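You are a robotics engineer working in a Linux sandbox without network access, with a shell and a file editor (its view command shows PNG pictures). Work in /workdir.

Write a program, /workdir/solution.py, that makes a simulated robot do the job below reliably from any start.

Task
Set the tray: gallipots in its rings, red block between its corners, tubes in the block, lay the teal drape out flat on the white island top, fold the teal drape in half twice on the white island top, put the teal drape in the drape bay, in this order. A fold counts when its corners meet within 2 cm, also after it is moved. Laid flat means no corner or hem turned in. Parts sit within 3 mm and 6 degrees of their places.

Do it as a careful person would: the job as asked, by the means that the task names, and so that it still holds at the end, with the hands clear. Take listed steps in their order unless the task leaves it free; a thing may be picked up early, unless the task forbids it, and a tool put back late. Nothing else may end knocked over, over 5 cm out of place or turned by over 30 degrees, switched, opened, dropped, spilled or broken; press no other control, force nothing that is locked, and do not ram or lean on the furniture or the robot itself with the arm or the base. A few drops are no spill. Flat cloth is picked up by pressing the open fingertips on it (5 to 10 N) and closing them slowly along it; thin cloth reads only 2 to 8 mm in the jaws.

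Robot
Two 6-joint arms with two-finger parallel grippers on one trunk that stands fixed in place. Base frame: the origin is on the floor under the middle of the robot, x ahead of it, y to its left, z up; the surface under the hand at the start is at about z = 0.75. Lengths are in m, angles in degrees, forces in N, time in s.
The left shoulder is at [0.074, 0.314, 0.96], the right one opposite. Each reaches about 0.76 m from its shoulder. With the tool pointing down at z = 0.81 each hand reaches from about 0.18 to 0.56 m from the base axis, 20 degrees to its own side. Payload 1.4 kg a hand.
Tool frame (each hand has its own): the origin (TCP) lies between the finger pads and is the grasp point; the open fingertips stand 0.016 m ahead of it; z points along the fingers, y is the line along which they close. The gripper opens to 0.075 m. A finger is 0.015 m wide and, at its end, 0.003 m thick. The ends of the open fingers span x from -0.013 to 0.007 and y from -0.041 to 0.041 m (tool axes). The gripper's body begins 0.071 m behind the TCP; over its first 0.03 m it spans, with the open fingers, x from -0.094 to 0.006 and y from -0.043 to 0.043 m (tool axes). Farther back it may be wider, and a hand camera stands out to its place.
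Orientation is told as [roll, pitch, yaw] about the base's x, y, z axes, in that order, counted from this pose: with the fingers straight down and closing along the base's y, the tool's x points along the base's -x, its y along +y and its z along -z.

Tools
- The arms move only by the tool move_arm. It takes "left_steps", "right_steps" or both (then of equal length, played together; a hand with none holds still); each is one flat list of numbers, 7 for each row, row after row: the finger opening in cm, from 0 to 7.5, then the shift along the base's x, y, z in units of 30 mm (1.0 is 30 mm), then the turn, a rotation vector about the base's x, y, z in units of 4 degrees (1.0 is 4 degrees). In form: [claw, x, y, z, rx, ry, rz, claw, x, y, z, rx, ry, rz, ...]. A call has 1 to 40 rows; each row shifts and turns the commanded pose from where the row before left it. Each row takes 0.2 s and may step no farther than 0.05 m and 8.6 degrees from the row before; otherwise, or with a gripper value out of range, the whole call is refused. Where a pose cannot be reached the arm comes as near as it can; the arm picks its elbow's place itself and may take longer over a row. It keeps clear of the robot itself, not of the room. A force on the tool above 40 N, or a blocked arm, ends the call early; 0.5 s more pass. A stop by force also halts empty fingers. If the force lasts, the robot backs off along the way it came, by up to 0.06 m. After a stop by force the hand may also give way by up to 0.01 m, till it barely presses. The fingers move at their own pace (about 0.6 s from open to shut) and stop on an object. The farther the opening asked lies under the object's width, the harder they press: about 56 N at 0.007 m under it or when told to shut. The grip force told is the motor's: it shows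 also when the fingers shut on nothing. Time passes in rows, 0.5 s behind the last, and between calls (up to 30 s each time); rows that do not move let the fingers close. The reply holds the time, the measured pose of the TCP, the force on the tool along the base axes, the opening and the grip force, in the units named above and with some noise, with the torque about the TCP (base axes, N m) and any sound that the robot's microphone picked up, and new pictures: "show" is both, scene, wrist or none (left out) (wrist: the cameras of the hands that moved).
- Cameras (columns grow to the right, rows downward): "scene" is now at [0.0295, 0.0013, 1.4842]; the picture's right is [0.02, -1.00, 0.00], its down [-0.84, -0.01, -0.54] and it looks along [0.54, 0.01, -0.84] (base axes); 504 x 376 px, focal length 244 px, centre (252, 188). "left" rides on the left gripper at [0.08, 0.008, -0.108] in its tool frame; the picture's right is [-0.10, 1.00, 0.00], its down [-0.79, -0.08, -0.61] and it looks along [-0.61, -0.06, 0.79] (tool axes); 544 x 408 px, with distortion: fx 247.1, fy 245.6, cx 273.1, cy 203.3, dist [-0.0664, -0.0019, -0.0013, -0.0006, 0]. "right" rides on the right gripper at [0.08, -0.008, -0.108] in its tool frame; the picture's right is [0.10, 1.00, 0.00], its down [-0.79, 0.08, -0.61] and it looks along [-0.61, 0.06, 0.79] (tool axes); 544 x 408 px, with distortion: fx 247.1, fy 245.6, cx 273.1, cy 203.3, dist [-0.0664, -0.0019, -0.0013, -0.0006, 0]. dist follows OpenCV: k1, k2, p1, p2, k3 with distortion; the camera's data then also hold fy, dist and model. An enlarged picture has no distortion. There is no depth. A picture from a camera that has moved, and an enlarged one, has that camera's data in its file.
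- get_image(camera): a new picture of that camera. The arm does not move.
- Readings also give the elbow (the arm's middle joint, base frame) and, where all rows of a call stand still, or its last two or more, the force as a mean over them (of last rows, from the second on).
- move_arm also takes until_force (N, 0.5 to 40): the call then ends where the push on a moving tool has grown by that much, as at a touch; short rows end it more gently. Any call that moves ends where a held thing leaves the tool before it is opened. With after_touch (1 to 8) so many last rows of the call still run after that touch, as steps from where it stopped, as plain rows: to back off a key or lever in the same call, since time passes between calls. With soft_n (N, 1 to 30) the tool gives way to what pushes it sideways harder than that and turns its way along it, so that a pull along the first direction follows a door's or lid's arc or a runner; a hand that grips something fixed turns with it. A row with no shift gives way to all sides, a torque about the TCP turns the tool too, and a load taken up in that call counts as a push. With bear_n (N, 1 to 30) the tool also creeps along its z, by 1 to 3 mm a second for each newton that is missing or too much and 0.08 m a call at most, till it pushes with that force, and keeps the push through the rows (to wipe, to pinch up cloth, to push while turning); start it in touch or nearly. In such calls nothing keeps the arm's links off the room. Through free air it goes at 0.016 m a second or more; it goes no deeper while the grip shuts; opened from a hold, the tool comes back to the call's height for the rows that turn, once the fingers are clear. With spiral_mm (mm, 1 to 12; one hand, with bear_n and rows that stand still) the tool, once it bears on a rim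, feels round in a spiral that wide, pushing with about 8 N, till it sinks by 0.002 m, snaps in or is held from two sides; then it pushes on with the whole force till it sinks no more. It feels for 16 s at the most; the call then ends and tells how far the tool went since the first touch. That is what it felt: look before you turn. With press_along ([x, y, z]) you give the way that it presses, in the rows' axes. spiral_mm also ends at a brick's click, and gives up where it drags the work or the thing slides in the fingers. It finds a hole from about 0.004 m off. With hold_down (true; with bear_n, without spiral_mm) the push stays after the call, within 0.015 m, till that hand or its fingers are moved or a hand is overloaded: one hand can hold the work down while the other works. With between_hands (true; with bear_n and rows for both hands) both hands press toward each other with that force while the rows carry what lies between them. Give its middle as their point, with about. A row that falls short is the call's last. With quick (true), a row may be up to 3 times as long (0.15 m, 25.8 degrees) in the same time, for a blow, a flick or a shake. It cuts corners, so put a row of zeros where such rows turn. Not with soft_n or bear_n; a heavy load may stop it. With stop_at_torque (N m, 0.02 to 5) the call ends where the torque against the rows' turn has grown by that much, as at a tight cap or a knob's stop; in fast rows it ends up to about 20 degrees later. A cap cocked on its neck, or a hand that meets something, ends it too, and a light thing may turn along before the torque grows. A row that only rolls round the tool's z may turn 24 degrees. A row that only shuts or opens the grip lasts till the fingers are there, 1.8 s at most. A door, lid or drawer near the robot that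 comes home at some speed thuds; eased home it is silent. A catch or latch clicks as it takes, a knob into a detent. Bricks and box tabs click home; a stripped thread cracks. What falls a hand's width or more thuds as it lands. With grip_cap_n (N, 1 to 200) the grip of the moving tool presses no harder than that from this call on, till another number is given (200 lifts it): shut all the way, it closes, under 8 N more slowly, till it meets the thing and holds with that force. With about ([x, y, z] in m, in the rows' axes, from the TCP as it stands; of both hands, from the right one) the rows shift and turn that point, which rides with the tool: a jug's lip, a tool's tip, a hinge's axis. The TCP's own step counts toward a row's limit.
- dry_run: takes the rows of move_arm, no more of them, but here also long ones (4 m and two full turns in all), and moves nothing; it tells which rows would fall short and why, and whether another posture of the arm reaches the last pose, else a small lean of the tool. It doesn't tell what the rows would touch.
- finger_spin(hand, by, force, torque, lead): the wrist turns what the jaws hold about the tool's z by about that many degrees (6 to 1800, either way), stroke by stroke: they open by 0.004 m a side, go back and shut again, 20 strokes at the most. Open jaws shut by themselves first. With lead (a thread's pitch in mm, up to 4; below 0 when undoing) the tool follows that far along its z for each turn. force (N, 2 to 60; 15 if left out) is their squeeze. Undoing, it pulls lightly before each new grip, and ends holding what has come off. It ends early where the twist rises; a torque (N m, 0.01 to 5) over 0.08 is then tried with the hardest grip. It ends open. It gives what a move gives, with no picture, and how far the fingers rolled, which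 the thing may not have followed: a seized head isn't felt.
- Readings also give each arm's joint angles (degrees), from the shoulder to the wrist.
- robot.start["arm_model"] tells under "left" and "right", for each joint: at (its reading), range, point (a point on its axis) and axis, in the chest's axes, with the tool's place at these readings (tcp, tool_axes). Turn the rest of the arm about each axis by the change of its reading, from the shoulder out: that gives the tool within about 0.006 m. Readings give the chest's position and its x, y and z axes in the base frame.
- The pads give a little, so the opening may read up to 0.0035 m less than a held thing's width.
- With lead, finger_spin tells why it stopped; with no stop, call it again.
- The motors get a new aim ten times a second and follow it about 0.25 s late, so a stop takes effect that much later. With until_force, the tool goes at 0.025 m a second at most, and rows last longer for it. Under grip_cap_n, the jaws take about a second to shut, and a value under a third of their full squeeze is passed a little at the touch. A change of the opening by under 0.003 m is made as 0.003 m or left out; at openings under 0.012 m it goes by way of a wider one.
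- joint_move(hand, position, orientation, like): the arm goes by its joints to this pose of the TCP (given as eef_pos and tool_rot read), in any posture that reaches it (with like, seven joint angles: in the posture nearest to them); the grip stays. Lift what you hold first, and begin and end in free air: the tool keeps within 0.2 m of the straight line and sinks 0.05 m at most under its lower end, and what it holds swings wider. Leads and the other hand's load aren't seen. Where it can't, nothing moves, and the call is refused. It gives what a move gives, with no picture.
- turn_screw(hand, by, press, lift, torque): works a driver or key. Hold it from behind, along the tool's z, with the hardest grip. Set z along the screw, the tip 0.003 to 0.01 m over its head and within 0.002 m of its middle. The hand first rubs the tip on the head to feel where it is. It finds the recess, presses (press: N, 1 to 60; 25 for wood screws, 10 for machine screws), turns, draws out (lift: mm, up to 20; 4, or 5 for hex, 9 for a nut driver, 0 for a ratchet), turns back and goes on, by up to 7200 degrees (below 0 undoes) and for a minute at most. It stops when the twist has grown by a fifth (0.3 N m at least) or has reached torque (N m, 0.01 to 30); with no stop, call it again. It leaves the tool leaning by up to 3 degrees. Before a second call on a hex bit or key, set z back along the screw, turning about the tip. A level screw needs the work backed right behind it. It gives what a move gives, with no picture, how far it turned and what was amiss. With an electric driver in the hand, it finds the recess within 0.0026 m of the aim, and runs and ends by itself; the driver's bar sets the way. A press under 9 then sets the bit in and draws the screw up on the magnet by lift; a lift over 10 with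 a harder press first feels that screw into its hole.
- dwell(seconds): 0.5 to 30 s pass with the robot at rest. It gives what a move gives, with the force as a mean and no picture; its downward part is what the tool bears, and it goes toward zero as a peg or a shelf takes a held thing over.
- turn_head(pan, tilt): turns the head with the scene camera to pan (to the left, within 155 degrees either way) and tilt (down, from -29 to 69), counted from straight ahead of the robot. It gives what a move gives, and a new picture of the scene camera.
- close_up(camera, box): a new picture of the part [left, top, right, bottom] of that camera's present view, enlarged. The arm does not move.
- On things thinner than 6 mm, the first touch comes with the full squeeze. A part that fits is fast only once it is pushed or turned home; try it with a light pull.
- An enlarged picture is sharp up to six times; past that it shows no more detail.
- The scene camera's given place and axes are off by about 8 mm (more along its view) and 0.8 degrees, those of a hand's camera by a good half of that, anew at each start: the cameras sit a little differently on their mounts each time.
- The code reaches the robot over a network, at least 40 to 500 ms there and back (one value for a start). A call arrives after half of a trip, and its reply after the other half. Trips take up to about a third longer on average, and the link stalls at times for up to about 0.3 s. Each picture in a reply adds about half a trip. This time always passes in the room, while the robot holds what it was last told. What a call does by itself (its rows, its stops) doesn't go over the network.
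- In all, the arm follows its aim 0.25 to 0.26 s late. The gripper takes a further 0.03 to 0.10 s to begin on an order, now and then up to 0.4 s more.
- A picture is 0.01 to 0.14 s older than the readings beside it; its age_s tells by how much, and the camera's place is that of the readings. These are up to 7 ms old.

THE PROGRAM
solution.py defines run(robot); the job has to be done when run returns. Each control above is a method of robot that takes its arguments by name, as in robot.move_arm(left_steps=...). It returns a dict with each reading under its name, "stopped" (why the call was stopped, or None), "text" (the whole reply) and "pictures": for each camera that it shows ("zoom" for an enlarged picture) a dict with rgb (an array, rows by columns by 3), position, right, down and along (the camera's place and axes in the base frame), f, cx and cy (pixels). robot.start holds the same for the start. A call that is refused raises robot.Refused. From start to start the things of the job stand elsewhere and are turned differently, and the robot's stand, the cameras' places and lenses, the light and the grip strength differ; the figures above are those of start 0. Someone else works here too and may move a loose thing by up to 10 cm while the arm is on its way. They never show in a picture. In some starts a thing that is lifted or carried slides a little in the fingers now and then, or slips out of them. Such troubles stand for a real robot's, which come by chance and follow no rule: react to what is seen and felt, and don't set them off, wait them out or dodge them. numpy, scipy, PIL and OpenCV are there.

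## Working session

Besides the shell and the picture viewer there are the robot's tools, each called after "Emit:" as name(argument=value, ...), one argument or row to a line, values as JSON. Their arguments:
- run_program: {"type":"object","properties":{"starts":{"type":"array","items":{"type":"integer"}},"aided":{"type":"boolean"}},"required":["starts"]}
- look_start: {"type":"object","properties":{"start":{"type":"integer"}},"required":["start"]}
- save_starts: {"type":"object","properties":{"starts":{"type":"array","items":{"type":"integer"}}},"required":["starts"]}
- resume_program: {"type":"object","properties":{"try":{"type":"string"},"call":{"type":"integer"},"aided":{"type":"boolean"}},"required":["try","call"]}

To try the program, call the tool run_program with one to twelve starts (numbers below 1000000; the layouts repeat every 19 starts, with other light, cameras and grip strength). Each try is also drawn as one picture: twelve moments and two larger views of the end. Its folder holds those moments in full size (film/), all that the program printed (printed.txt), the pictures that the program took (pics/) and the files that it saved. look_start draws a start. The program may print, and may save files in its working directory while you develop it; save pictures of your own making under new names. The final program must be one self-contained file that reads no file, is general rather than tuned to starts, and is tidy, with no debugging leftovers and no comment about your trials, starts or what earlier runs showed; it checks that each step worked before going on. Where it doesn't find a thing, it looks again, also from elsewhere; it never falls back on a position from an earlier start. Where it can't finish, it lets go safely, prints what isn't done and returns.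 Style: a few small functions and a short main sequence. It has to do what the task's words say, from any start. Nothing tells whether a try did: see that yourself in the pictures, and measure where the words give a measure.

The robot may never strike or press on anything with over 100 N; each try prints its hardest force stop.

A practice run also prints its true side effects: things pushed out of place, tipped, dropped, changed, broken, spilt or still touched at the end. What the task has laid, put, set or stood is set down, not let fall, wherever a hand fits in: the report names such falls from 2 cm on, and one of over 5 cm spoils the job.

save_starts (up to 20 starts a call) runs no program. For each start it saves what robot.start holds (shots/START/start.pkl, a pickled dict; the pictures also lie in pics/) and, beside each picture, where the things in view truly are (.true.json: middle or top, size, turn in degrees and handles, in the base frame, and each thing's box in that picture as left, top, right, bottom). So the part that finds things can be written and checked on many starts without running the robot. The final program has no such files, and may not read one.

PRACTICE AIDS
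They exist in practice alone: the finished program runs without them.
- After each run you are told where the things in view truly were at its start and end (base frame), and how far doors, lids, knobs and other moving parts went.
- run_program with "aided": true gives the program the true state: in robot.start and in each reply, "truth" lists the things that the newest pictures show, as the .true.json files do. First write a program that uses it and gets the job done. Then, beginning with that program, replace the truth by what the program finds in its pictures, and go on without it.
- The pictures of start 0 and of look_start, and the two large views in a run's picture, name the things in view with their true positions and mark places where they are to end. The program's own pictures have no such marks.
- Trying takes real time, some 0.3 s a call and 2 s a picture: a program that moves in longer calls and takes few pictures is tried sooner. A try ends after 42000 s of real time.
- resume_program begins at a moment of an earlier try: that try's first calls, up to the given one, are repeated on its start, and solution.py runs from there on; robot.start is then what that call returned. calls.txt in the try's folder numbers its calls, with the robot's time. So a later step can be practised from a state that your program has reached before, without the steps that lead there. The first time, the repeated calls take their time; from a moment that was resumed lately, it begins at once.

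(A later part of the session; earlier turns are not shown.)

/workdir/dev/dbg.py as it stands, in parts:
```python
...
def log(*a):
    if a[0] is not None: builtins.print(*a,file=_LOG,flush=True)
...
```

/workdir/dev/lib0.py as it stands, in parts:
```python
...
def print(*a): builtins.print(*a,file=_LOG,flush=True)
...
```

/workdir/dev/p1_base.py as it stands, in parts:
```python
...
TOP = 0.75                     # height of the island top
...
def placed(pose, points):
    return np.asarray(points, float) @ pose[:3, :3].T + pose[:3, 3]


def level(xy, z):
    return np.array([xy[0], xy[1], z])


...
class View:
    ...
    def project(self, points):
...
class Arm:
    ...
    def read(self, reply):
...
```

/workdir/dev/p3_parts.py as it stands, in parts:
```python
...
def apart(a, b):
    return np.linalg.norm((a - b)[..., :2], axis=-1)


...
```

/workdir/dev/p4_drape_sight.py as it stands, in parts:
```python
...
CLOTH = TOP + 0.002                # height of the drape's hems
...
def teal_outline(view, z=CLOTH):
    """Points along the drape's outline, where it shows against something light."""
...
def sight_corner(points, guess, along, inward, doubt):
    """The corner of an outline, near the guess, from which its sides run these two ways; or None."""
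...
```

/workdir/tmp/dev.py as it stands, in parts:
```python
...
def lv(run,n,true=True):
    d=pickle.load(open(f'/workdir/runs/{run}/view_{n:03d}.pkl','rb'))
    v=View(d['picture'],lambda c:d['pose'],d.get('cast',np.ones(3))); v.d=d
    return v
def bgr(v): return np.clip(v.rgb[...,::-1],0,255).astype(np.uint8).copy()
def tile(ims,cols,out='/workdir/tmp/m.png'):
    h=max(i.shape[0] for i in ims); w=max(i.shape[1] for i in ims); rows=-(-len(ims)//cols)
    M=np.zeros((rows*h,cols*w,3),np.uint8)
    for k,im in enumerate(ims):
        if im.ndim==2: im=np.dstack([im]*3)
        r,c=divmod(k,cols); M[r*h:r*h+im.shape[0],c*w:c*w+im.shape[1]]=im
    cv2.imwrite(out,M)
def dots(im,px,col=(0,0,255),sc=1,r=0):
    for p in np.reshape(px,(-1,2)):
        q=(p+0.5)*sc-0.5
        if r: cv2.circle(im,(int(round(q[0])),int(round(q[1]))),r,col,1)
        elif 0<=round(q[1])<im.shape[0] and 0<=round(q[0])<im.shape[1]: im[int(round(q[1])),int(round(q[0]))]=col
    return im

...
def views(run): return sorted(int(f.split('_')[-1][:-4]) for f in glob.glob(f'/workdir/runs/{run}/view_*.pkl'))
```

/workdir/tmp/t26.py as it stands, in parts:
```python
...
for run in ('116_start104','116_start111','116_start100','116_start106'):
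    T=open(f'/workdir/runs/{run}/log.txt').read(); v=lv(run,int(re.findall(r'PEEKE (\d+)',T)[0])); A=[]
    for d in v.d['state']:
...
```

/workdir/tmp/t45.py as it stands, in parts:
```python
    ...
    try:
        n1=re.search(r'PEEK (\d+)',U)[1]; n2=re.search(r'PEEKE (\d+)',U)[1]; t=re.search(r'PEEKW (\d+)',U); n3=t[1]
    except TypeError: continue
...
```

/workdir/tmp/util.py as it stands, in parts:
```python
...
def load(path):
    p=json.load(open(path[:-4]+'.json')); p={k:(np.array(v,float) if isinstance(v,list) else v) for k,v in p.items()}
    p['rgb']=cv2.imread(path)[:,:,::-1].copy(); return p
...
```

```bash
cd /workdir && sed -n 268,304p dev/p5_drape.py
```

```text
    """Presses the fingertips on the cloth, rolled away from the shoulder by so much, and returns the hand's place."""
    tip, bearing = level(point, CLOTH), arm.bearing(point)
    hold = Hold(arm, tip, toward(bearing + 90), 0, toward(bearing), 0 if yaw is None else yaw - bearing, lean)
    pose = hold.pose(tip, *hold.ease([tip, tip + UP * 0.04], roll, rig.hull_beside(arm), [roll], force))
    arm.opening = opening
    rig.travel({arm: shifted(pose, UP * 0.04)})
    rig.feel_top(arm, pose, force)
    return hold


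def lift_fingers(rig, holds):
    carry(rig, {hold: hold.tip + np.outer([0.012, 0.045], UP) for hold in holds}, speed=0.08)


def slide_cloth(rig, arm, point, shift):
    """Presses the fingertips on the cloth and slides it along."""
    hold = touch_cloth(rig, arm, point, 5)
    end, way = hold.tip + shift, unit(shift)
    for lead in (0, 1, 1):
        short = (end - hold.tip) @ way
        if short > 0.002:
            carry(rig, {hold: [end + way * short * lead]}, speed=0.04, push=5 * (0.5 * way - UP))
    lift_fingers(rig, [hold])


# ---------------------------------------------------------------- spreading, folding and stowing the drape

def within_reach(rig):
    """The ends of the drape's near hem, after they have been pushed clear of the robot."""
    for _ in range(3):
        left, right = near_hem(survey_drape(rig))
        across = unit(left - right)
        ends = [(rig.left, left, -across), (rig.right, right, across)]
        close = [(arm, end, along) for arm, end, along in ends if end[0] < 0.258]
        for arm, end, along in close:
            slide_cloth(rig, arm, end + np.cross(across, UP) * 0.05 + along * 0.05, toward(0) * (0.28 - end[0]))
            rest(rig, [arm])
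```

```bash
cd /workdir && cat tmp/t22.py tmp/kk.sh tmp/fin.py; cat tmp/t43.py tmp/t44.py
```

```text
# statistics of the corner offsets in the packet's own frame, and best shifts
import sys,glob,re,numpy as np
np.set_printoptions(precision=1,suppress=True,linewidth=200)
R=[];N=[]
for r in sys.argv[1:]:
  for d in sorted(glob.glob(f'/workdir/runs/{r}*')):
    T=open(d+'/log.txt').read(); S={n:eval(v) for n,v in re.findall(r'NOTE (?:key )?(fold_again|p|b) (\[\[.*\]\]) max',T)}
    if len(S)==3: R.append([S['fold_again'],S['p'],S['b']]); N.append(d.split('/')[-1])
R=np.array(R,float); print(len(R))
for k,n in enumerate(('fold','press','bay')):
    X=R[:,k]; print(n,'A-D',np.median(X[:,0],0),X[:,0].std(0),'C-D',np.median(X[:,2],0),X[:,2].std(0),'B-C',np.median(X[:,1]-X[:,2],0),(X[:,1]-X[:,2]).std(0),'B-A',np.median(X[:,1]-X[:,0],0),(X[:,1]-X[:,0]).std(0))
def worst(s):
    X=R.copy(); X[:,:,0,:2]+=s[:2]; X[:,:,1,1]+=s[2]; X[:,:,1:,:2]+=s[3:5]; X=np.concatenate([X,0*X[:,:,:1]],2)
    D=np.linalg.norm(X[:,:,:,None]-X[:,:,None],axis=-1).max((2,3)); return np.maximum(D[:,:2].min(1),D[:,2])
from scipy.optimize import minimize
f=lambda s:np.mean(1/(1+np.exp(-(worst(s)-20)/3)))
o=minimize(f,np.zeros(5),method='Powell'); print(f(np.zeros(5)),np.sort(worst(np.zeros(5)))); print(o.x,o.fun,np.sort(worst(o.x)))
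rng=np.random.default_rng(0)
def sim(km=(1,1),kb=(1,1),ka=(1,1),stage=2,bx=None):
    X=R[:,stage]; a=X[:,0].copy(); b=X[:,1]-X[:,2]; m=(X[:,1]+X[:,2]-X[:,0])/2
    for v,k in ((a,ka),(b,kb),(m,km)):
        mu=np.median(v,0)[:2]; v[:,:2]=(v[:,:2]-mu)*k+([mu[0] if bx is None else bx,0] if v is b else 0)
    i,j,k=rng.integers(len(X),size=(3,20000)); a,b,m=a[i],b[j],m[k]
    C=np.stack([a/2,m+b/2,m-b/2,-a/2],1); D=np.linalg.norm(C[:,:,None]-C[:,None],axis=-1)
    return (D.max((1,2))<20).mean().round(2),(D[:,[0,1,2,3],[1,2,3,0]].max(1)<20).mean().round(2)
X=R[:,2]; m=(X[:,1]+X[:,2]-X[:,0])/2; X=R[:,0]; m0=(X[:,1]+X[:,2]-X[:,0])/2; print('m',np.median(m0,0),m0.std(0),np.median(m,0),m.std(0))
for n,k in dict(base={},nostow=dict(stage=0),my=dict(km=(1,.5)),mx=dict(km=(.5,1)),m=dict(km=(.5,.5)),by=dict(kb=(1,.5)),bx=dict(bx=3),a=dict(ka=(.5,.5)),mb=dict(km=(.5,.5),kb=(1,.5)),mbx=dict(km=(.5,.5),bx=3)).items(): print(n,sim(**k))
for n,x,y in zip(N,m0,m): print(n[:3],n[9:],x[:2],y[:2],end=' | ')
#!/bin/bash
/workdir/tmp/k.sh "$@" | sed -E 's/trace [rl] \([0-9 ]*\) \[[-0-9 ]*\];//g; s/obstacle [lr] [-0-9. ]*;//g; s/hang [^;]*;//g; s/;[tg] \[[^;]*//g; s/trace in ([^;]*) \([0-9 ]*\)/\1/g; s/traced //g; s/ lean [0-9]*//g; s/gather l/G/g; s/0\.00//g; s/_start/_/'
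# final corner sets of unaided tries (mm)
F={
138:[[636,141,757],[633,138,758],[625,136,761],[633,142,755]],
139:[[603,124,756],[609,128,756],[598,126,760],[605,128,755]],
140:[[618,129,757],[623,120,756],[616,126,761],[616,131,755]],
141:[[583,101,757],[584,103,758],[576,100,760],[579,96,755]],
142:[[566,-13,756],[568,-15,757],[559,-15,760],[563,-15,755]],
143:[[600,17,756],[607,5,755],[597,10,762],[596,23,755]],
144:[[559,129,762],[577,144,756],[562,139,761],[568,136,755]],
145:[[566,133,760],[560,152,758],[558,138,774],[563,132,755]],
146:[[566,119,756],[568,118,757],[557,119,760],[568,128,755]],
147:[[562,-20,757],[567,-15,757],[556,-21,761],[566,-16,755]],
148:[[567,-14,757],[573,1,758],[561,-18,758],[562,-18,755]],
149:[[539,66,756],[554,55,755],[543,57,759],[532,65,755]],
}
import numpy as np,sys
exec(open('/workdir/tmp/fin_more.py').read())
for k,c in F.items():
    if k<int(sys.argv[1]): continue
    c=np.array(c,float); d=lambda i,j:round(np.linalg.norm(c[i]-c[j]))
    print(k,'AD',d(0,3),'BC',d(1,2),'| AB',d(0,1),'DC',d(2,3),'| AC',d(0,2),'BD',d(1,3),' A-D',(c[0]-c[3])[:2],'B-C',(c[1]-c[2])[:2],'C-D',(c[2]-c[3])[:2])
exec(open('/workdir/tmp/dev.py').read())
import re
def log(*a): pass
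np.set_printoptions(precision=1)
_a=sys.argv; sys.argv=['',9999]; exec(open('/workdir/tmp/fin.py').read()); sys.argv=_a
S=[]
for a in sys.argv[1:]:
  for d in sorted(glob.glob('/workdir/runs/'+a+'*')):
    run=d.split('/')[-1]; T=open(d+'/log.txt').read(); st=int(run.split('start')[1])
    if 'PEEKR' not in T or 'key home' not in T: continue
    b=re.findall(r'NOTE key b (\[\[.*\]\]) max',T); f=re.findall(r'NOTE fold_again (\[\[.*\]\]) max',T)
    if b: X=np.array(eval(b[0]),float)
    elif f: X=np.array(eval(f[0]),float)+[[-1,3,0],[-1.5,3.5,0],[-5.5,3,0]]
    elif st in F: X=np.array(F[st],float); X=X[:3]-X[3]
    else: continue
    v=lv(run,int(re.findall(r'PEEKR (\d+)',T)[-1])); tool=v.d['tool']; tip=placed(tool,[0,0,0.016]); way=unit(level(tool[:3,1],0)); way*=np.sign(way[0]); along=np.cross(UP,way)
    S.append((run.replace('start',''),X,teal_outline(v),tip,way,along))
pickle.dump(S,open('/workdir/tmp/t43.pkl','wb'))
exec(open('/workdir/tmp/dev.py').read())
np.set_printoptions(precision=1)
S=[s for s in pickle.load(open('/workdir/tmp/t43.pkl','rb')) if s[0] not in('131_124','127_98')]
def ext(k):
    def f(p,g,al,w):
        p=p[apart(p,g)<0.035]; return p[(p@(al-k*w)).argmin()]
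    return f
E=dict(now=lambda p,g,al,w:sight_corner(p,g,al,-w,0.03),none=lambda p,g,al,w:g,**{f'e{k}':ext(k) for k in(0.3,0.5,0.7,1,1.5,2.5)})
X=np.array([s[1] for s in S]); m=(X[:,1]+X[:,2]-X[:,0])/2; print(len(S))
out={}
for n,f in E.items():
    o=np.array([(tip-f(p,level(tip,CLOTH)+w*0.029-al*0.023,al,w))@np.c_[w,al] for _,_,p,tip,w,al in S])*1000; out[n]=o
    print(n,o.mean(0),o.std(0),'m',(m[:,:2]-o).mean(0),(m[:,:2]-o).std(0),'C-D',(X[:,2,:2]-o).std(0),'B-D',(X[:,1,:2]-o).std(0))
for i,s in enumerate(S): print(s[0],m[i,:2],out['now'][i],out['e0.7'][i],'A-D',X[i,0,:2],'B-C',(X[i,1]-X[i,2])[:2],round(heading(s[4])))
```

```bash
cd /workdir && python3 tmp/fin.py 0; cat tmp/v6.py tmp/t42.py; python3 tmp/t44.py | head -60
```

```text
138 AD 4 BC 9 | AB 4 DC 12 | AC 13 BD 5  A-D [ 3. -1.] B-C [8. 2.] C-D [-8. -6.]
139 AD 5 BC 12 | AB 7 DC 9 | AC 7 BD 4  A-D [-2. -4.] B-C [11.  2.] C-D [-7. -2.]
140 AD 3 BC 10 | AB 10 DC 8 | AC 5 BD 13  A-D [ 2. -2.] B-C [ 7. -6.] C-D [ 0. -5.]
141 AD 7 BC 9 | AB 2 DC 7 | AC 8 BD 9  A-D [4. 5.] B-C [8. 3.] C-D [-3.  4.]
142 AD 4 BC 9 | AB 3 DC 6 | AC 8 BD 5  A-D [3. 2.] B-C [9. 0.] C-D [-4.  0.]
143 AD 7 BC 13 | AB 14 DC 15 | AC 10 BD 21  A-D [ 4. -6.] B-C [10. -5.] C-D [  1. -13.]
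144 AD 13 BC 17 | AB 24 DC 9 | AC 10 BD 12  A-D [-9. -7.] B-C [15.  5.] C-D [-6.  3.]
145 AD 6 BC 21 | AB 20 DC 21 | AC 17 BD 20  A-D [3. 1.] B-C [ 2. 14.] C-D [-5.  6.]
146 AD 9 BC 11 | AB 2 DC 15 | AC 10 BD 10  A-D [-2. -9.] B-C [11. -1.] C-D [-11.  -9.]
147 AD 6 BC 13 | AB 7 DC 13 | AC 7 BD 2  A-D [-4. -4.] B-C [11.  6.] C-D [-10.  -5.]
148 AD 7 BC 22 | AB 16 DC 3 | AC 7 BD 22  A-D [5. 4.] B-C [12. 19.] C-D [-1.  0.]
149 AD 7 BC 12 | AB 19 DC 14 | AC 10 BD 24  A-D [7. 1.] B-C [11. -2.] C-D [11. -8.]
# v6.py cols scale regex runs: all pictures named by the markers
exec(open('/workdir/tmp/dev.py').read())
import re
ims=[]; cols,sc=int(sys.argv[1]),float(sys.argv[2])
for a in sys.argv[4:]:
  for d in sorted(glob.glob('/workdir/runs/'+(a.replace('_','_start') if '_' in a else a+'*'))):
    run=d.split('/')[-1]; T=open(d+'/log.txt').read()
    for m in sys.argv[3].split(','):
      m,_,k=m.partition(':'); ns=re.findall(m+r' (\d+)',T)
      for n in (eval(f'ns[{k}:][:1]') if k else ns):
        im=cv2.resize(bgr(lv(run,int(n))),(int(520*sc),int(390*sc)),interpolation=cv2.INTER_AREA); cv2.putText(im,f'{run.replace("start","")}#{n}',(3,12),0,0.42,(0,0,255)); ims.append(im)
tile(ims,cols)
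import sys,glob,re,numpy as np
np.set_printoptions(precision=1,suppress=True,linewidth=200)
R=[]
for r in sys.argv[1:]:
  for d in sorted(glob.glob(f'/workdir/runs/{r}*')):
    T=open(d+'/log.txt').read()
    if 'NOTE fold_again' not in T or 'key home' not in T: continue
    a=T[:T.index('NOTE fold_again')]; rel=a.rindex('NOTE release')
    D=lambda s:np.array(eval(re.findall(r'DRAPE (\[\[.*?\]\])',s)[-1]))
    c0,c1=D(a[:rel]),D(a); fr=re.findall(r'NOTE free right (.*)',a[:rel])[-1]; fr=eval(fr)
    home=eval(re.findall(r'key home (.*)',a)[-1])
    print(d.split('/')[-1].replace('start','').ljust(8),'rel C-D',c0[2]-c0[3],'B-C',c0[1]-c0[2],'A-D',c0[0]-c0[3],'| dC',(c1[2]-c0[2])[:2],'dD',(c1[3]-c0[3])[:2],'| fin C-D',(c1[2]-c1[3])[:2],'B-C',(c1[1]-c1[2])[:2],'seen-true',fr and fr[1],home)
    R.append(np.r_[c0[2]-c0[3],(c1[2]-c0[2])[:2],(c1[3]-c0[3])[:2],(c1[2]-c1[3])[:2]])
R=np.array(R); print(np.median(R,0),R.std(0))
33
now [-31.2  20.3] [2.2 2.5] m [ 28.6 -22.7] [4.2 7.1] C-D [4.7 5.7] B-D [ 5.2 10. ]
none [-29.  23.] [0. 0.] m [ 26.4 -25.4] [4.4 6.8] C-D [4.8 5.5] B-D [5.5 9.7]
e0.3 [-27.6  18. ] [5.1 3.8] m [ 25.1 -20.5] [4.3 7.2] C-D [5.8 6.2] B-D [ 4.8 10.2]
e0.5 [-29.3  17.4] [3.3 3.4] m [ 26.7 -19.9] [3.7 7.6] C-D [3.9 6.4] B-D [ 4.2 10.5]
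e0.7 [-29.4  17.4] [3.3 3.3] m [ 26.9 -19.8] [3.7 7.6] C-D [4.  6.4] B-D [ 4.2 10.4]
e1 [-29.6  17.3] [3.2 3.3] m [ 27.  -19.7] [3.8 7.6] C-D [4.1 6.4] B-D [ 4.3 10.4]
e1.5 [-30.1  16.6] [3.  3.4] m [ 27.5 -19.1] [4.2 7.4] C-D [4.4 6.2] B-D [ 4.8 10.4]
e2.5 [-30.3  16.3] [3.  3.4] m [ 27.7 -18.7] [4.2 7.5] C-D [4.4 6.2] B-D [ 4.8 10.4]
127_100 [-4. -7.] [-30.4  19.6] [-28.7  16.1] A-D [1. 3.] B-C [5. 5.] 1
127_104 [-4.5 -4.5] [-30.7  18.2] [-32.4  12.8] A-D [-1.  0.] B-C [8. 5.] -2
127_110 [-2.5 -2.5] [-34.7  16.8] [-34.7  12.9] A-D [1. 0.] B-C [8. 9.] -4
127_111 [-5.  3.] [-30.9  18.2] [-28.7  15.6] A-D [ 3. -2.] B-C [15. -4.] -6
127_114 [-2.5 -3. ] [-34.8  17.3] [-32.   13.1] A-D [3. 0.] B-C [12. -2.] -2
127_116 [-4. 10.] [-32.3  18.7] [-31.3  14.9] A-D [ 0. -3.] B-C [16.  9.] 2
127_117 [-5.5 -5.5] [-33.3  18.2] [-32.6  14.2] A-D [2. 5.] B-C [ 7. 10.] 0
127_118 [-12.5 -11.5] [-33.5  18.4] [-31.8  15.4] A-D [ 1. -2.] B-C [ 8. -5.] -2
127_119 [-1.  10.5] [-31.1  18.6] [-31.4  12.4] A-D [ 0. -2.] B-C [16. 13.] -1
130_115 [-5.5 -6.2] [-32.6  18.1] [-32.4  13.3] A-D [ 0. -5.] B-C [ 8.  -9.5] -2
131_110 [ -4.  -11.5] [-29.8  19.4] [-24.7  18.8] A-D [ 2. -1.] B-C [14. -4.] -5
131_114 [-4. -6.] [-32.2  19.4] [-29.   16.3] A-D [2. 1.] B-C [8. 1.] -5
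131_116 [ -5. -11.] [-32.   18.5] [-32.6  15.9] A-D [-1. -1.] B-C [7. 1.] -4
131_117 [-6.  -4.5] [-33.4  20. ] [-35.4  15.1] A-D [3. 8.] B-C [-1. -5.] 2
131_119 [-3.5  4.5] [-31.9  19.4] [-28.9  16.8] A-D [1. 0.] B-C [10.  1.] -2
131_120 [-9.  -9.5] [-31.9  19.7] [-32.3  15.8] A-D [-1. -5.] B-C [11.  0.] -2
131_121 [-0.5 -4.5] [-32.2  17.3] [-27.5  14.5] A-D [3. 0.] B-C [10.  3.] -4
131_122 [ -5.  -11.5] [-30.   19.3] [-27.8  16.3] A-D [1. 0.] B-C [9. 1.] -4
131_123 [-4.5 -4. ] [-33.9  17.6] [-32.5  15.5] A-D [ 0. -2.] B-C [7. 4.] -1
131_125 [-2.5 -0.5] [-30.4  20.2] [-29.   18.3] A-D [0. 0.] B-C [9. 7.] -2
131_82 [-1.5  1.5] [-34.3  16.9] [-29.8  18.4] A-D [0. 0.] B-C [13. 17.] -2
137_138 [-5.5 -4.5] [-30.   23.3] [-30.6  17.5] A-D [ 3. -1.] B-C [8. 2.] -5
137_139 [-0.5  1. ] [-30.3  22. ] [-29.6  20.9] A-D [-2. -4.] B-C [11.  2.] -2
137_140 [ 2.5 -7. ] [-32.   23.2] [-29.8  20.3] A-D [ 2. -2.] B-C [ 7. -6.] -3
137_141 [-1.  3.] [-29.3  24.3] [-24.6  21.9] A-D [4. 5.] B-C [8. 3.] -2
137_142 [-1. -1.] [-29.7  22.9] [-25.9  21.3] A-D [3. 2.] B-C [9. 0.] -3
137_143 [  4.  -12.5] [-28.8  26. ] [-25.7  26.6] A-D [ 4. -6.] B-C [10. -5.] -6
137_144 [6. 9.] [-32.1  24.1] [-32.   22.2] A-D [-9. -7.] B-C [15.  5.] -1
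137_145 [-5.5 12.5] [-30.3  22.6] [-27.9  19.2] A-D [3. 1.] B-C [ 2. 14.] 1
137_146 [-4.5 -5. ] [-28.9  21.6] [-29.1  18.8] A-D [-2. -9.] B-C [11. -1.] -1
137_147 [-2.5  0. ] [-23.9  23.6] [-26.4  20.3] A-D [-4. -4.] B-C [11.  6.] -1
137_148 [2.5 7.5] [-28.8  22.5] [-24.6  19.5] A-D [5. 4.] B-C [12. 19.] -3
137_149 [13.  -9.5] [-27.8  24.1] [-20.1  22.4] A-D [7. 1.] B-C [11. -2.] -7
```

```bash
cd /workdir && cat tmp/dev.py | head -40; python3 tmp/v6.py 3 1.0 PEEKR:-1 137_143 137_149 137_140 137_145 137_148 137_144
```

```text
import sys,glob,pickle,numpy as np,cv2
np.set_printoptions(precision=4,suppress=True,linewidth=200)
src=''.join(open(f).read() for f in sorted(glob.glob('/workdir/dev/p[0-9]_*.py')))
exec(compile(src,'sol','exec'),globals())
def lv(run,n,true=True):
    d=pickle.load(open(f'/workdir/runs/{run}/view_{n:03d}.pkl','rb'))
    v=View(d['picture'],lambda c:d['pose'],d.get('cast',np.ones(3))); v.d=d
    return v
def bgr(v): return np.clip(v.rgb[...,::-1],0,255).astype(np.uint8).copy()
def tile(ims,cols,out='/workdir/tmp/m.png'):
    h=max(i.shape[0] for i in ims); w=max(i.shape[1] for i in ims); rows=-(-len(ims)//cols)
    M=np.zeros((rows*h,cols*w,3),np.uint8)
    for k,im in enumerate(ims):
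        if im.ndim==2: im=np.dstack([im]*3)
        r,c=divmod(k,cols); M[r*h:r*h+im.shape[0],c*w:c*w+im.shape[1]]=im
    cv2.imwrite(out,M)
def dots(im,px,col=(0,0,255),sc=1,r=0):
    for p in np.reshape(px,(-1,2)):
        q=(p+0.5)*sc-0.5
        if r: cv2.circle(im,(int(round(q[0])),int(round(q[1]))),r,col,1)
        elif 0<=round(q[1])<im.shape[0] and 0<=round(q[0])<im.shape[1]: im[int(round(q[1])),int(round(q[0]))]=col
    return im

def mkarm(d):
    d=dict(obstacles=np.zeros((0,4)))|d
    a=Arm.__new__(Arm); a.__dict__.update(d); return a
def arm_of(v): return mkarm(v.d['state'][0 if v.d['side']=='left' else 1])
def views(run): return sorted(int(f.split('_')[-1][:-4]) for f in glob.glob(f'/workdir/runs/{run}/view_*.pkl'))
```

View /workdir/tmp/m.png

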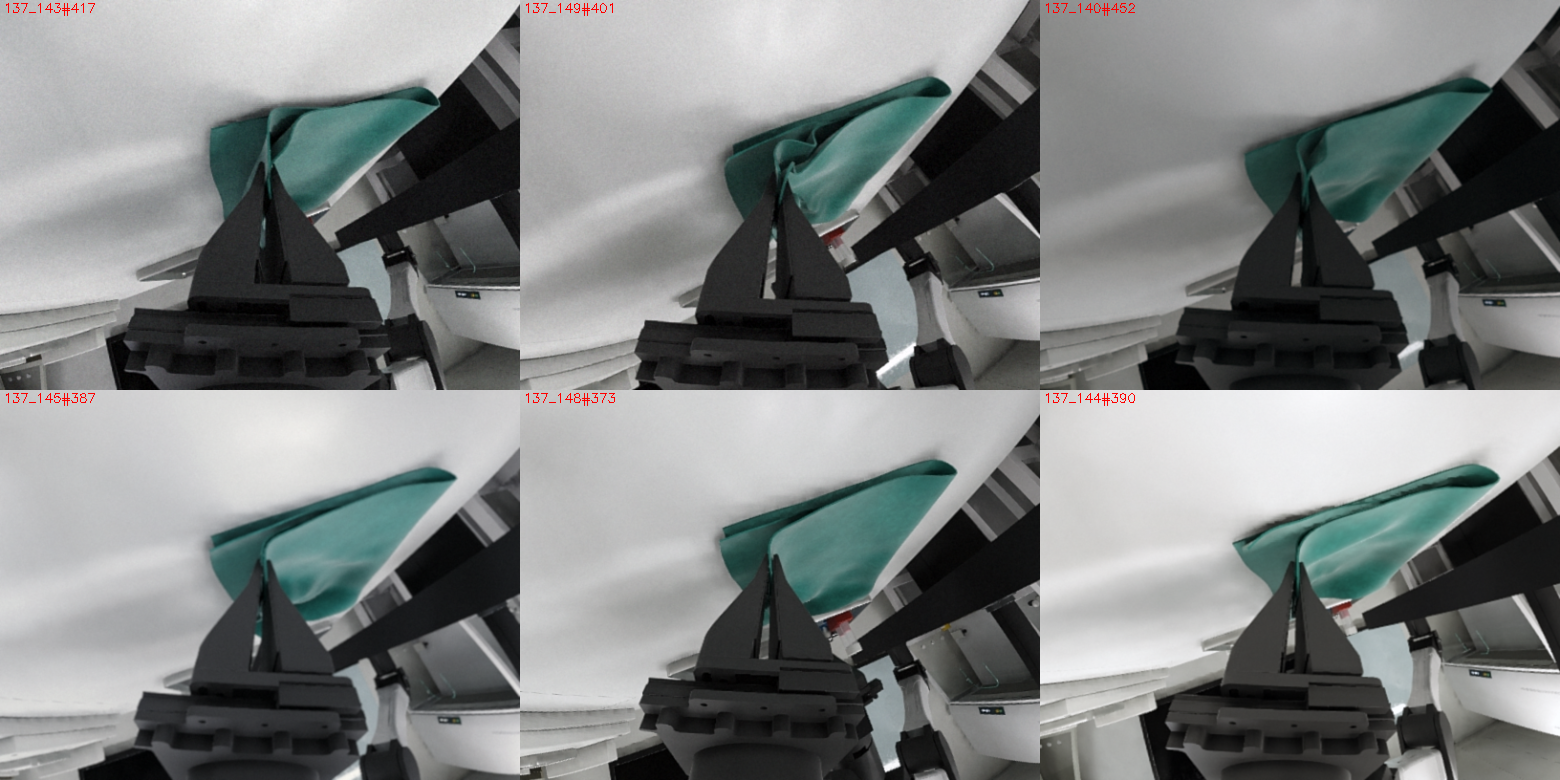

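```bash
cd /workdir && grep -n "PEEK\|NOTE key\|NOTE trace" runs/137_start143/log.txt | tail -32 | cut -c1-100; python3 - <<'E'
import glob
print(sorted(int(f[-7:-4]) for f in glob.glob('/workdir/runs/137_start143/view_*.pkl'))[-45:])
E
cat tmp/vm.py
```

```text
169:NOTE key obstacle l -0.006 105
482:PEEK 282
483:NOTE key blunt [0 0 0 0]
529:PEEK 318
543:PEEK 330
565:NOTE key gather l 0.0032 lean 30 [ 8. 10.]
571:PEEK 354
572:NOTE trace r (24, 54) [413, -303]
577:NOTE trace in [174, 41, 26] (42, 54)
580:PEEKB 360
581:NOTE key hem -5
585:PEEKE 363
588:NOTE key traced r 0.0025
597:PEEK 372
598:NOTE trace l (24, 54) [416, -153]
603:NOTE trace in [135, 48, 42] (36, 54)
606:PEEKB 378
607:NOTE key hem 12
611:PEEKE 381
614:NOTE key traced l 0.0023
631:PEEKF 399
636:PEEKF 403
639:NOTE key home [4, -5, -2]
643:NOTE key home [3, -3, -1]
647:NOTE key home [-1, -4, 0]
653:PEEKM 416
655:PEEKR 417
662:PEEKZ 422
666:PEEK 424
709:NOTE key gather l 0.0032 lean 42 [15. 14.]
720:NOTE key bay [-101, -126] [123, 116]
723:PEEK 476
[332, 339, 340, 341, 342, 343, 344, 346, 353, 354, 358, 360, 363, 371, 372, 376, 378, 381, 385, 386, 388, 389, 391, 392, 399, 403, 405, 408, 411, 416, 417, 422, 423, 424, 425, 426, 446, 447, 455, 456, 458, 473, 474, 475, 476]
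# vm.py cols scale run:n run:n ... (n may be 'z' for all scene zooms after call 24, 'last')
exec(open('/workdir/tmp/dev.py').read())
cols,sc=int(sys.argv[1]),float(sys.argv[2]); ims=[]
for a in sys.argv[3:]:
    run,ns=a.split(':'); run=glob.glob(f'/workdir/runs/{run.replace("_","_start")}')[0].split('/')[-1]
    for n in ns.split(','):
        V=views(run)
        if n=='z': L=[k for k in V if k>24 and lv(run,k).d['side'] is None and lv(run,k).lens[0,0]>300]
        elif n=='w': L=[k for k in V if k>24 and lv(run,k).d['side']]
        elif n[0]=='-': L=[V[int(n)]]
        else: L=[int(n)]
        for k in L:
            im=cv2.resize(bgr(lv(run,k)),None,fx=sc,fy=sc,interpolation=cv2.INTER_AREA); cv2.putText(im,f'{a.split(":")[0]}#{k}',(3,12),0,0.42,(0,0,255)); ims.append(im)
tile(ims,cols)
```

```bash
cd /workdir && cat > tmp/v11.py <<'E'
# v11.py cols scale indices runs: right-wrist views after R's entry, by index
exec(open('/workdir/tmp/dev.py').read())
import re
ims=[]; cols,sc=int(sys.argv[1]),float(sys.argv[2])
for a in sys.argv[4:]:
  for d in sorted(glob.glob('/workdir/runs/'+(a.replace('_','_start') if '_' in a else a+'*'))):
    run=d.split('/')[-1]; T=open(d+'/log.txt').read()
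    n0=int(re.findall(r'PEEKE (\d+)',T[:T.rindex('traced r')])[-1])
    L=[k for k in views(run) if k>=n0 and lv(run,k).d['side']=='right']
    for i in sys.argv[3].split(','):
        n=int(re.findall(i+r' (\d+)',T)[-1]) if i[0]=='P' else L[int(i)]
        im=cv2.resize(bgr(lv(run,n)),(int(520*sc),int(390*sc)),interpolation=cv2.INTER_AREA); cv2.putText(im,f'{run.replace("start","")}#{n}',(3,12),0,0.42,(0,0,255)); ims.append(im)
tile(ims,cols)
E
python3 tmp/v11.py 5 0.72 0,1,2,3,PEEKM 137_143 137_149 137_145 137_144
```

```text
(no output)
```

View /workdir/tmp/m.png

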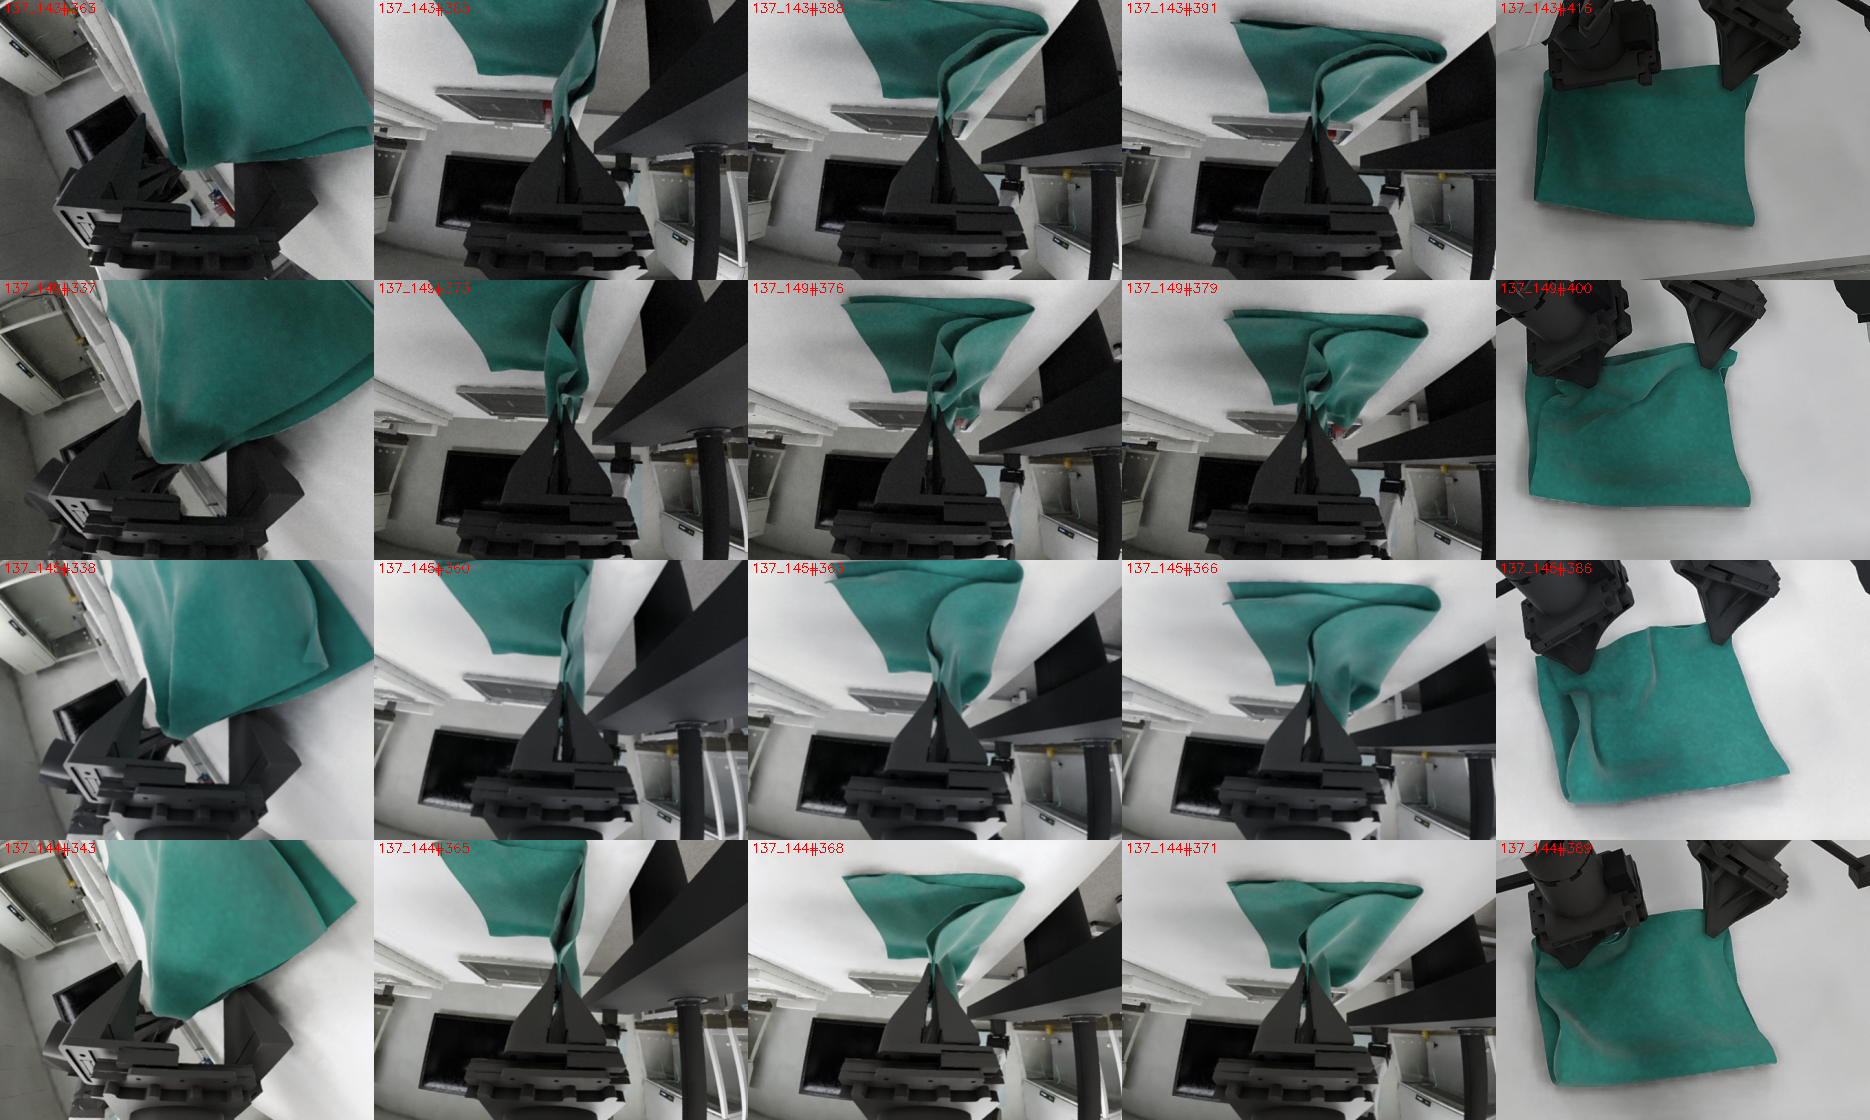

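```bash
cd /workdir && cat > tmp/t46.py <<'E'
# reach at the grip, from the picture before closing
exec(open('/workdir/tmp/dev.py').read())
import re
def log(*a): pass
np.set_printoptions(precision=1)
S=pickle.load(open('/workdir/tmp/t43.pkl','rb')); R=[]; ims=[]
for name,X,p,tip,w,al in S:
    run=name.replace('_','_start'); T=open(f'/workdir/runs/{run}/log.txt').read(); T=T[:T.rindex('traced r')]
    ns=re.findall(r'PEEKC (\d+)',T)
    if not ns or name in('131_124','127_98'): continue
    v=lv(run,int(ns[-1])); tool=v.d['tool']
    low=min((placed(tool,[0,s*0.0405,0.016]) for s in(1,-1)),key=lambda q:q[2])
    P=teal_outline(v,low[2]+0.004); P=P[apart(P,low)<0.06]; c=P[(P@(al+w)).argmin()]
    side=P[np.abs((P-low)@w)<0.006]; e=((low-side)@al).max() if len(side) else np.nan
    o=(tip-sight_corner(p,level(tip,CLOTH)+w*0.029-al*0.023,al,-w,0.03))@np.c_[w,al]*1000
    m=(X[1]+X[2])[:2]/2-np.r_[X[0,0]/2,min(0,X[0,1])]-o
    R.append(np.r_[(low-c)@np.c_[w,al]*1000,e*1000,m,(X[1]-X[2])[:2]]); print(name,R[-1],round((low[2]-TOP)*1000))
    im=dots(bgr(v),v.project(np.array([c,low])),r=4); cv2.putText(im,f'{name} {m[1]:.0f}',(3,20),0,0.7,(0,0,255)); ims.append((m[1],cv2.resize(im[:340,150:],None,fx=.8,fy=.8,interpolation=cv2.INTER_AREA)))
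R=np.array(R); print(R.mean(0),R.std(0)); np.set_printoptions(precision=2); print(np.corrcoef(R.T))
tile([i for _,i in sorted(ims,key=lambda a:a[0])],6)
E
python3 tmp/t46.py
```

```text
127_100 [ -2.1  27.1  28.6  26.4 -25.1   5.    5. ] 0
127_104 [  0.6  26.9  30.5  26.2 -22.7   8.    5. ] 0
127_110 [ -5.5  26.9  27.2  32.2 -19.3   8.    9. ] 0
127_111 [  3.8  25.3  29.4  25.9 -14.2  15.   -4. ] 1
127_114 [  2.4  36.   39.5  32.3 -20.3  12.   -2. ] 0
127_116 [ 0.3 35.4 37.2 28.3 -7.2 16.   9. ] 0
127_117 [ -3.6  30.2  30.2  27.8 -21.2   7.   10. ] 0
127_118 [ -3.1  30.5  30.5  21.  -28.9   8.   -5. ] 0
127_119 [-4.1 27.1 27.1 30.1 -7.1 16.  13. ] 0
130_115 [ -5.1  26.7  26.7  27.1 -21.8   8.   -9.5] 0
131_110 [ -1.2  29.8  30.8  25.8 -30.4  14.   -4. ] 0
131_114 [  0.9  22.7  25.4  28.2 -24.9   8.    1. ] 0
131_116 [ -2.7  27.7  30.3  27.  -29.    7.    1. ] 0
131_117 [  2.2  30.3  36.   27.4 -20.5  -1.   -5. ] 0
131_119 [  1.7  21.7  26.5  28.4 -14.9  10.    1. ] 0
131_120 [ -3.4  38.   38.   22.9 -26.7  11.    0. ] 0
131_121 [ -0.1  26.2  27.9  31.7 -21.8  10.    3. ] -1
131_122 [  2.8  23.   27.4  25.  -30.8   9.    1. ] -1
131_123 [ -0.2  24.2  28.3  29.4 -20.6   7.    4. ] 1
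131_125 [  5.   25.8  32.2  27.9 -20.7   9.    7. ] -1
131_82 [  4.2  27.3  34.3  32.8 -15.4  13.   17. ] 1
[ -0.3  28.   30.7  27.8 -21.1   9.5   2.7] [3.1 4.2 4.  2.9 6.5 3.9 6.4]
[[ 1.   -0.22  0.27  0.17  0.14  0.1   0.05]
 [-0.22  1.    0.86 -0.14  0.03  0.18 -0.06]
 [ 0.27  0.86  1.   -0.    0.11  0.11  0.01]
 [ 0.17 -0.14 -0.    1.    0.52  0.16  0.53]
 [ 0.14  0.03  0.11  0.52  1.    0.47  0.49]
 [ 0.1   0.18  0.11  0.16  0.47  1.    0.28]
 [ 0.05 -0.06  0.01  0.53  0.49  0.28  1.  ]]
```

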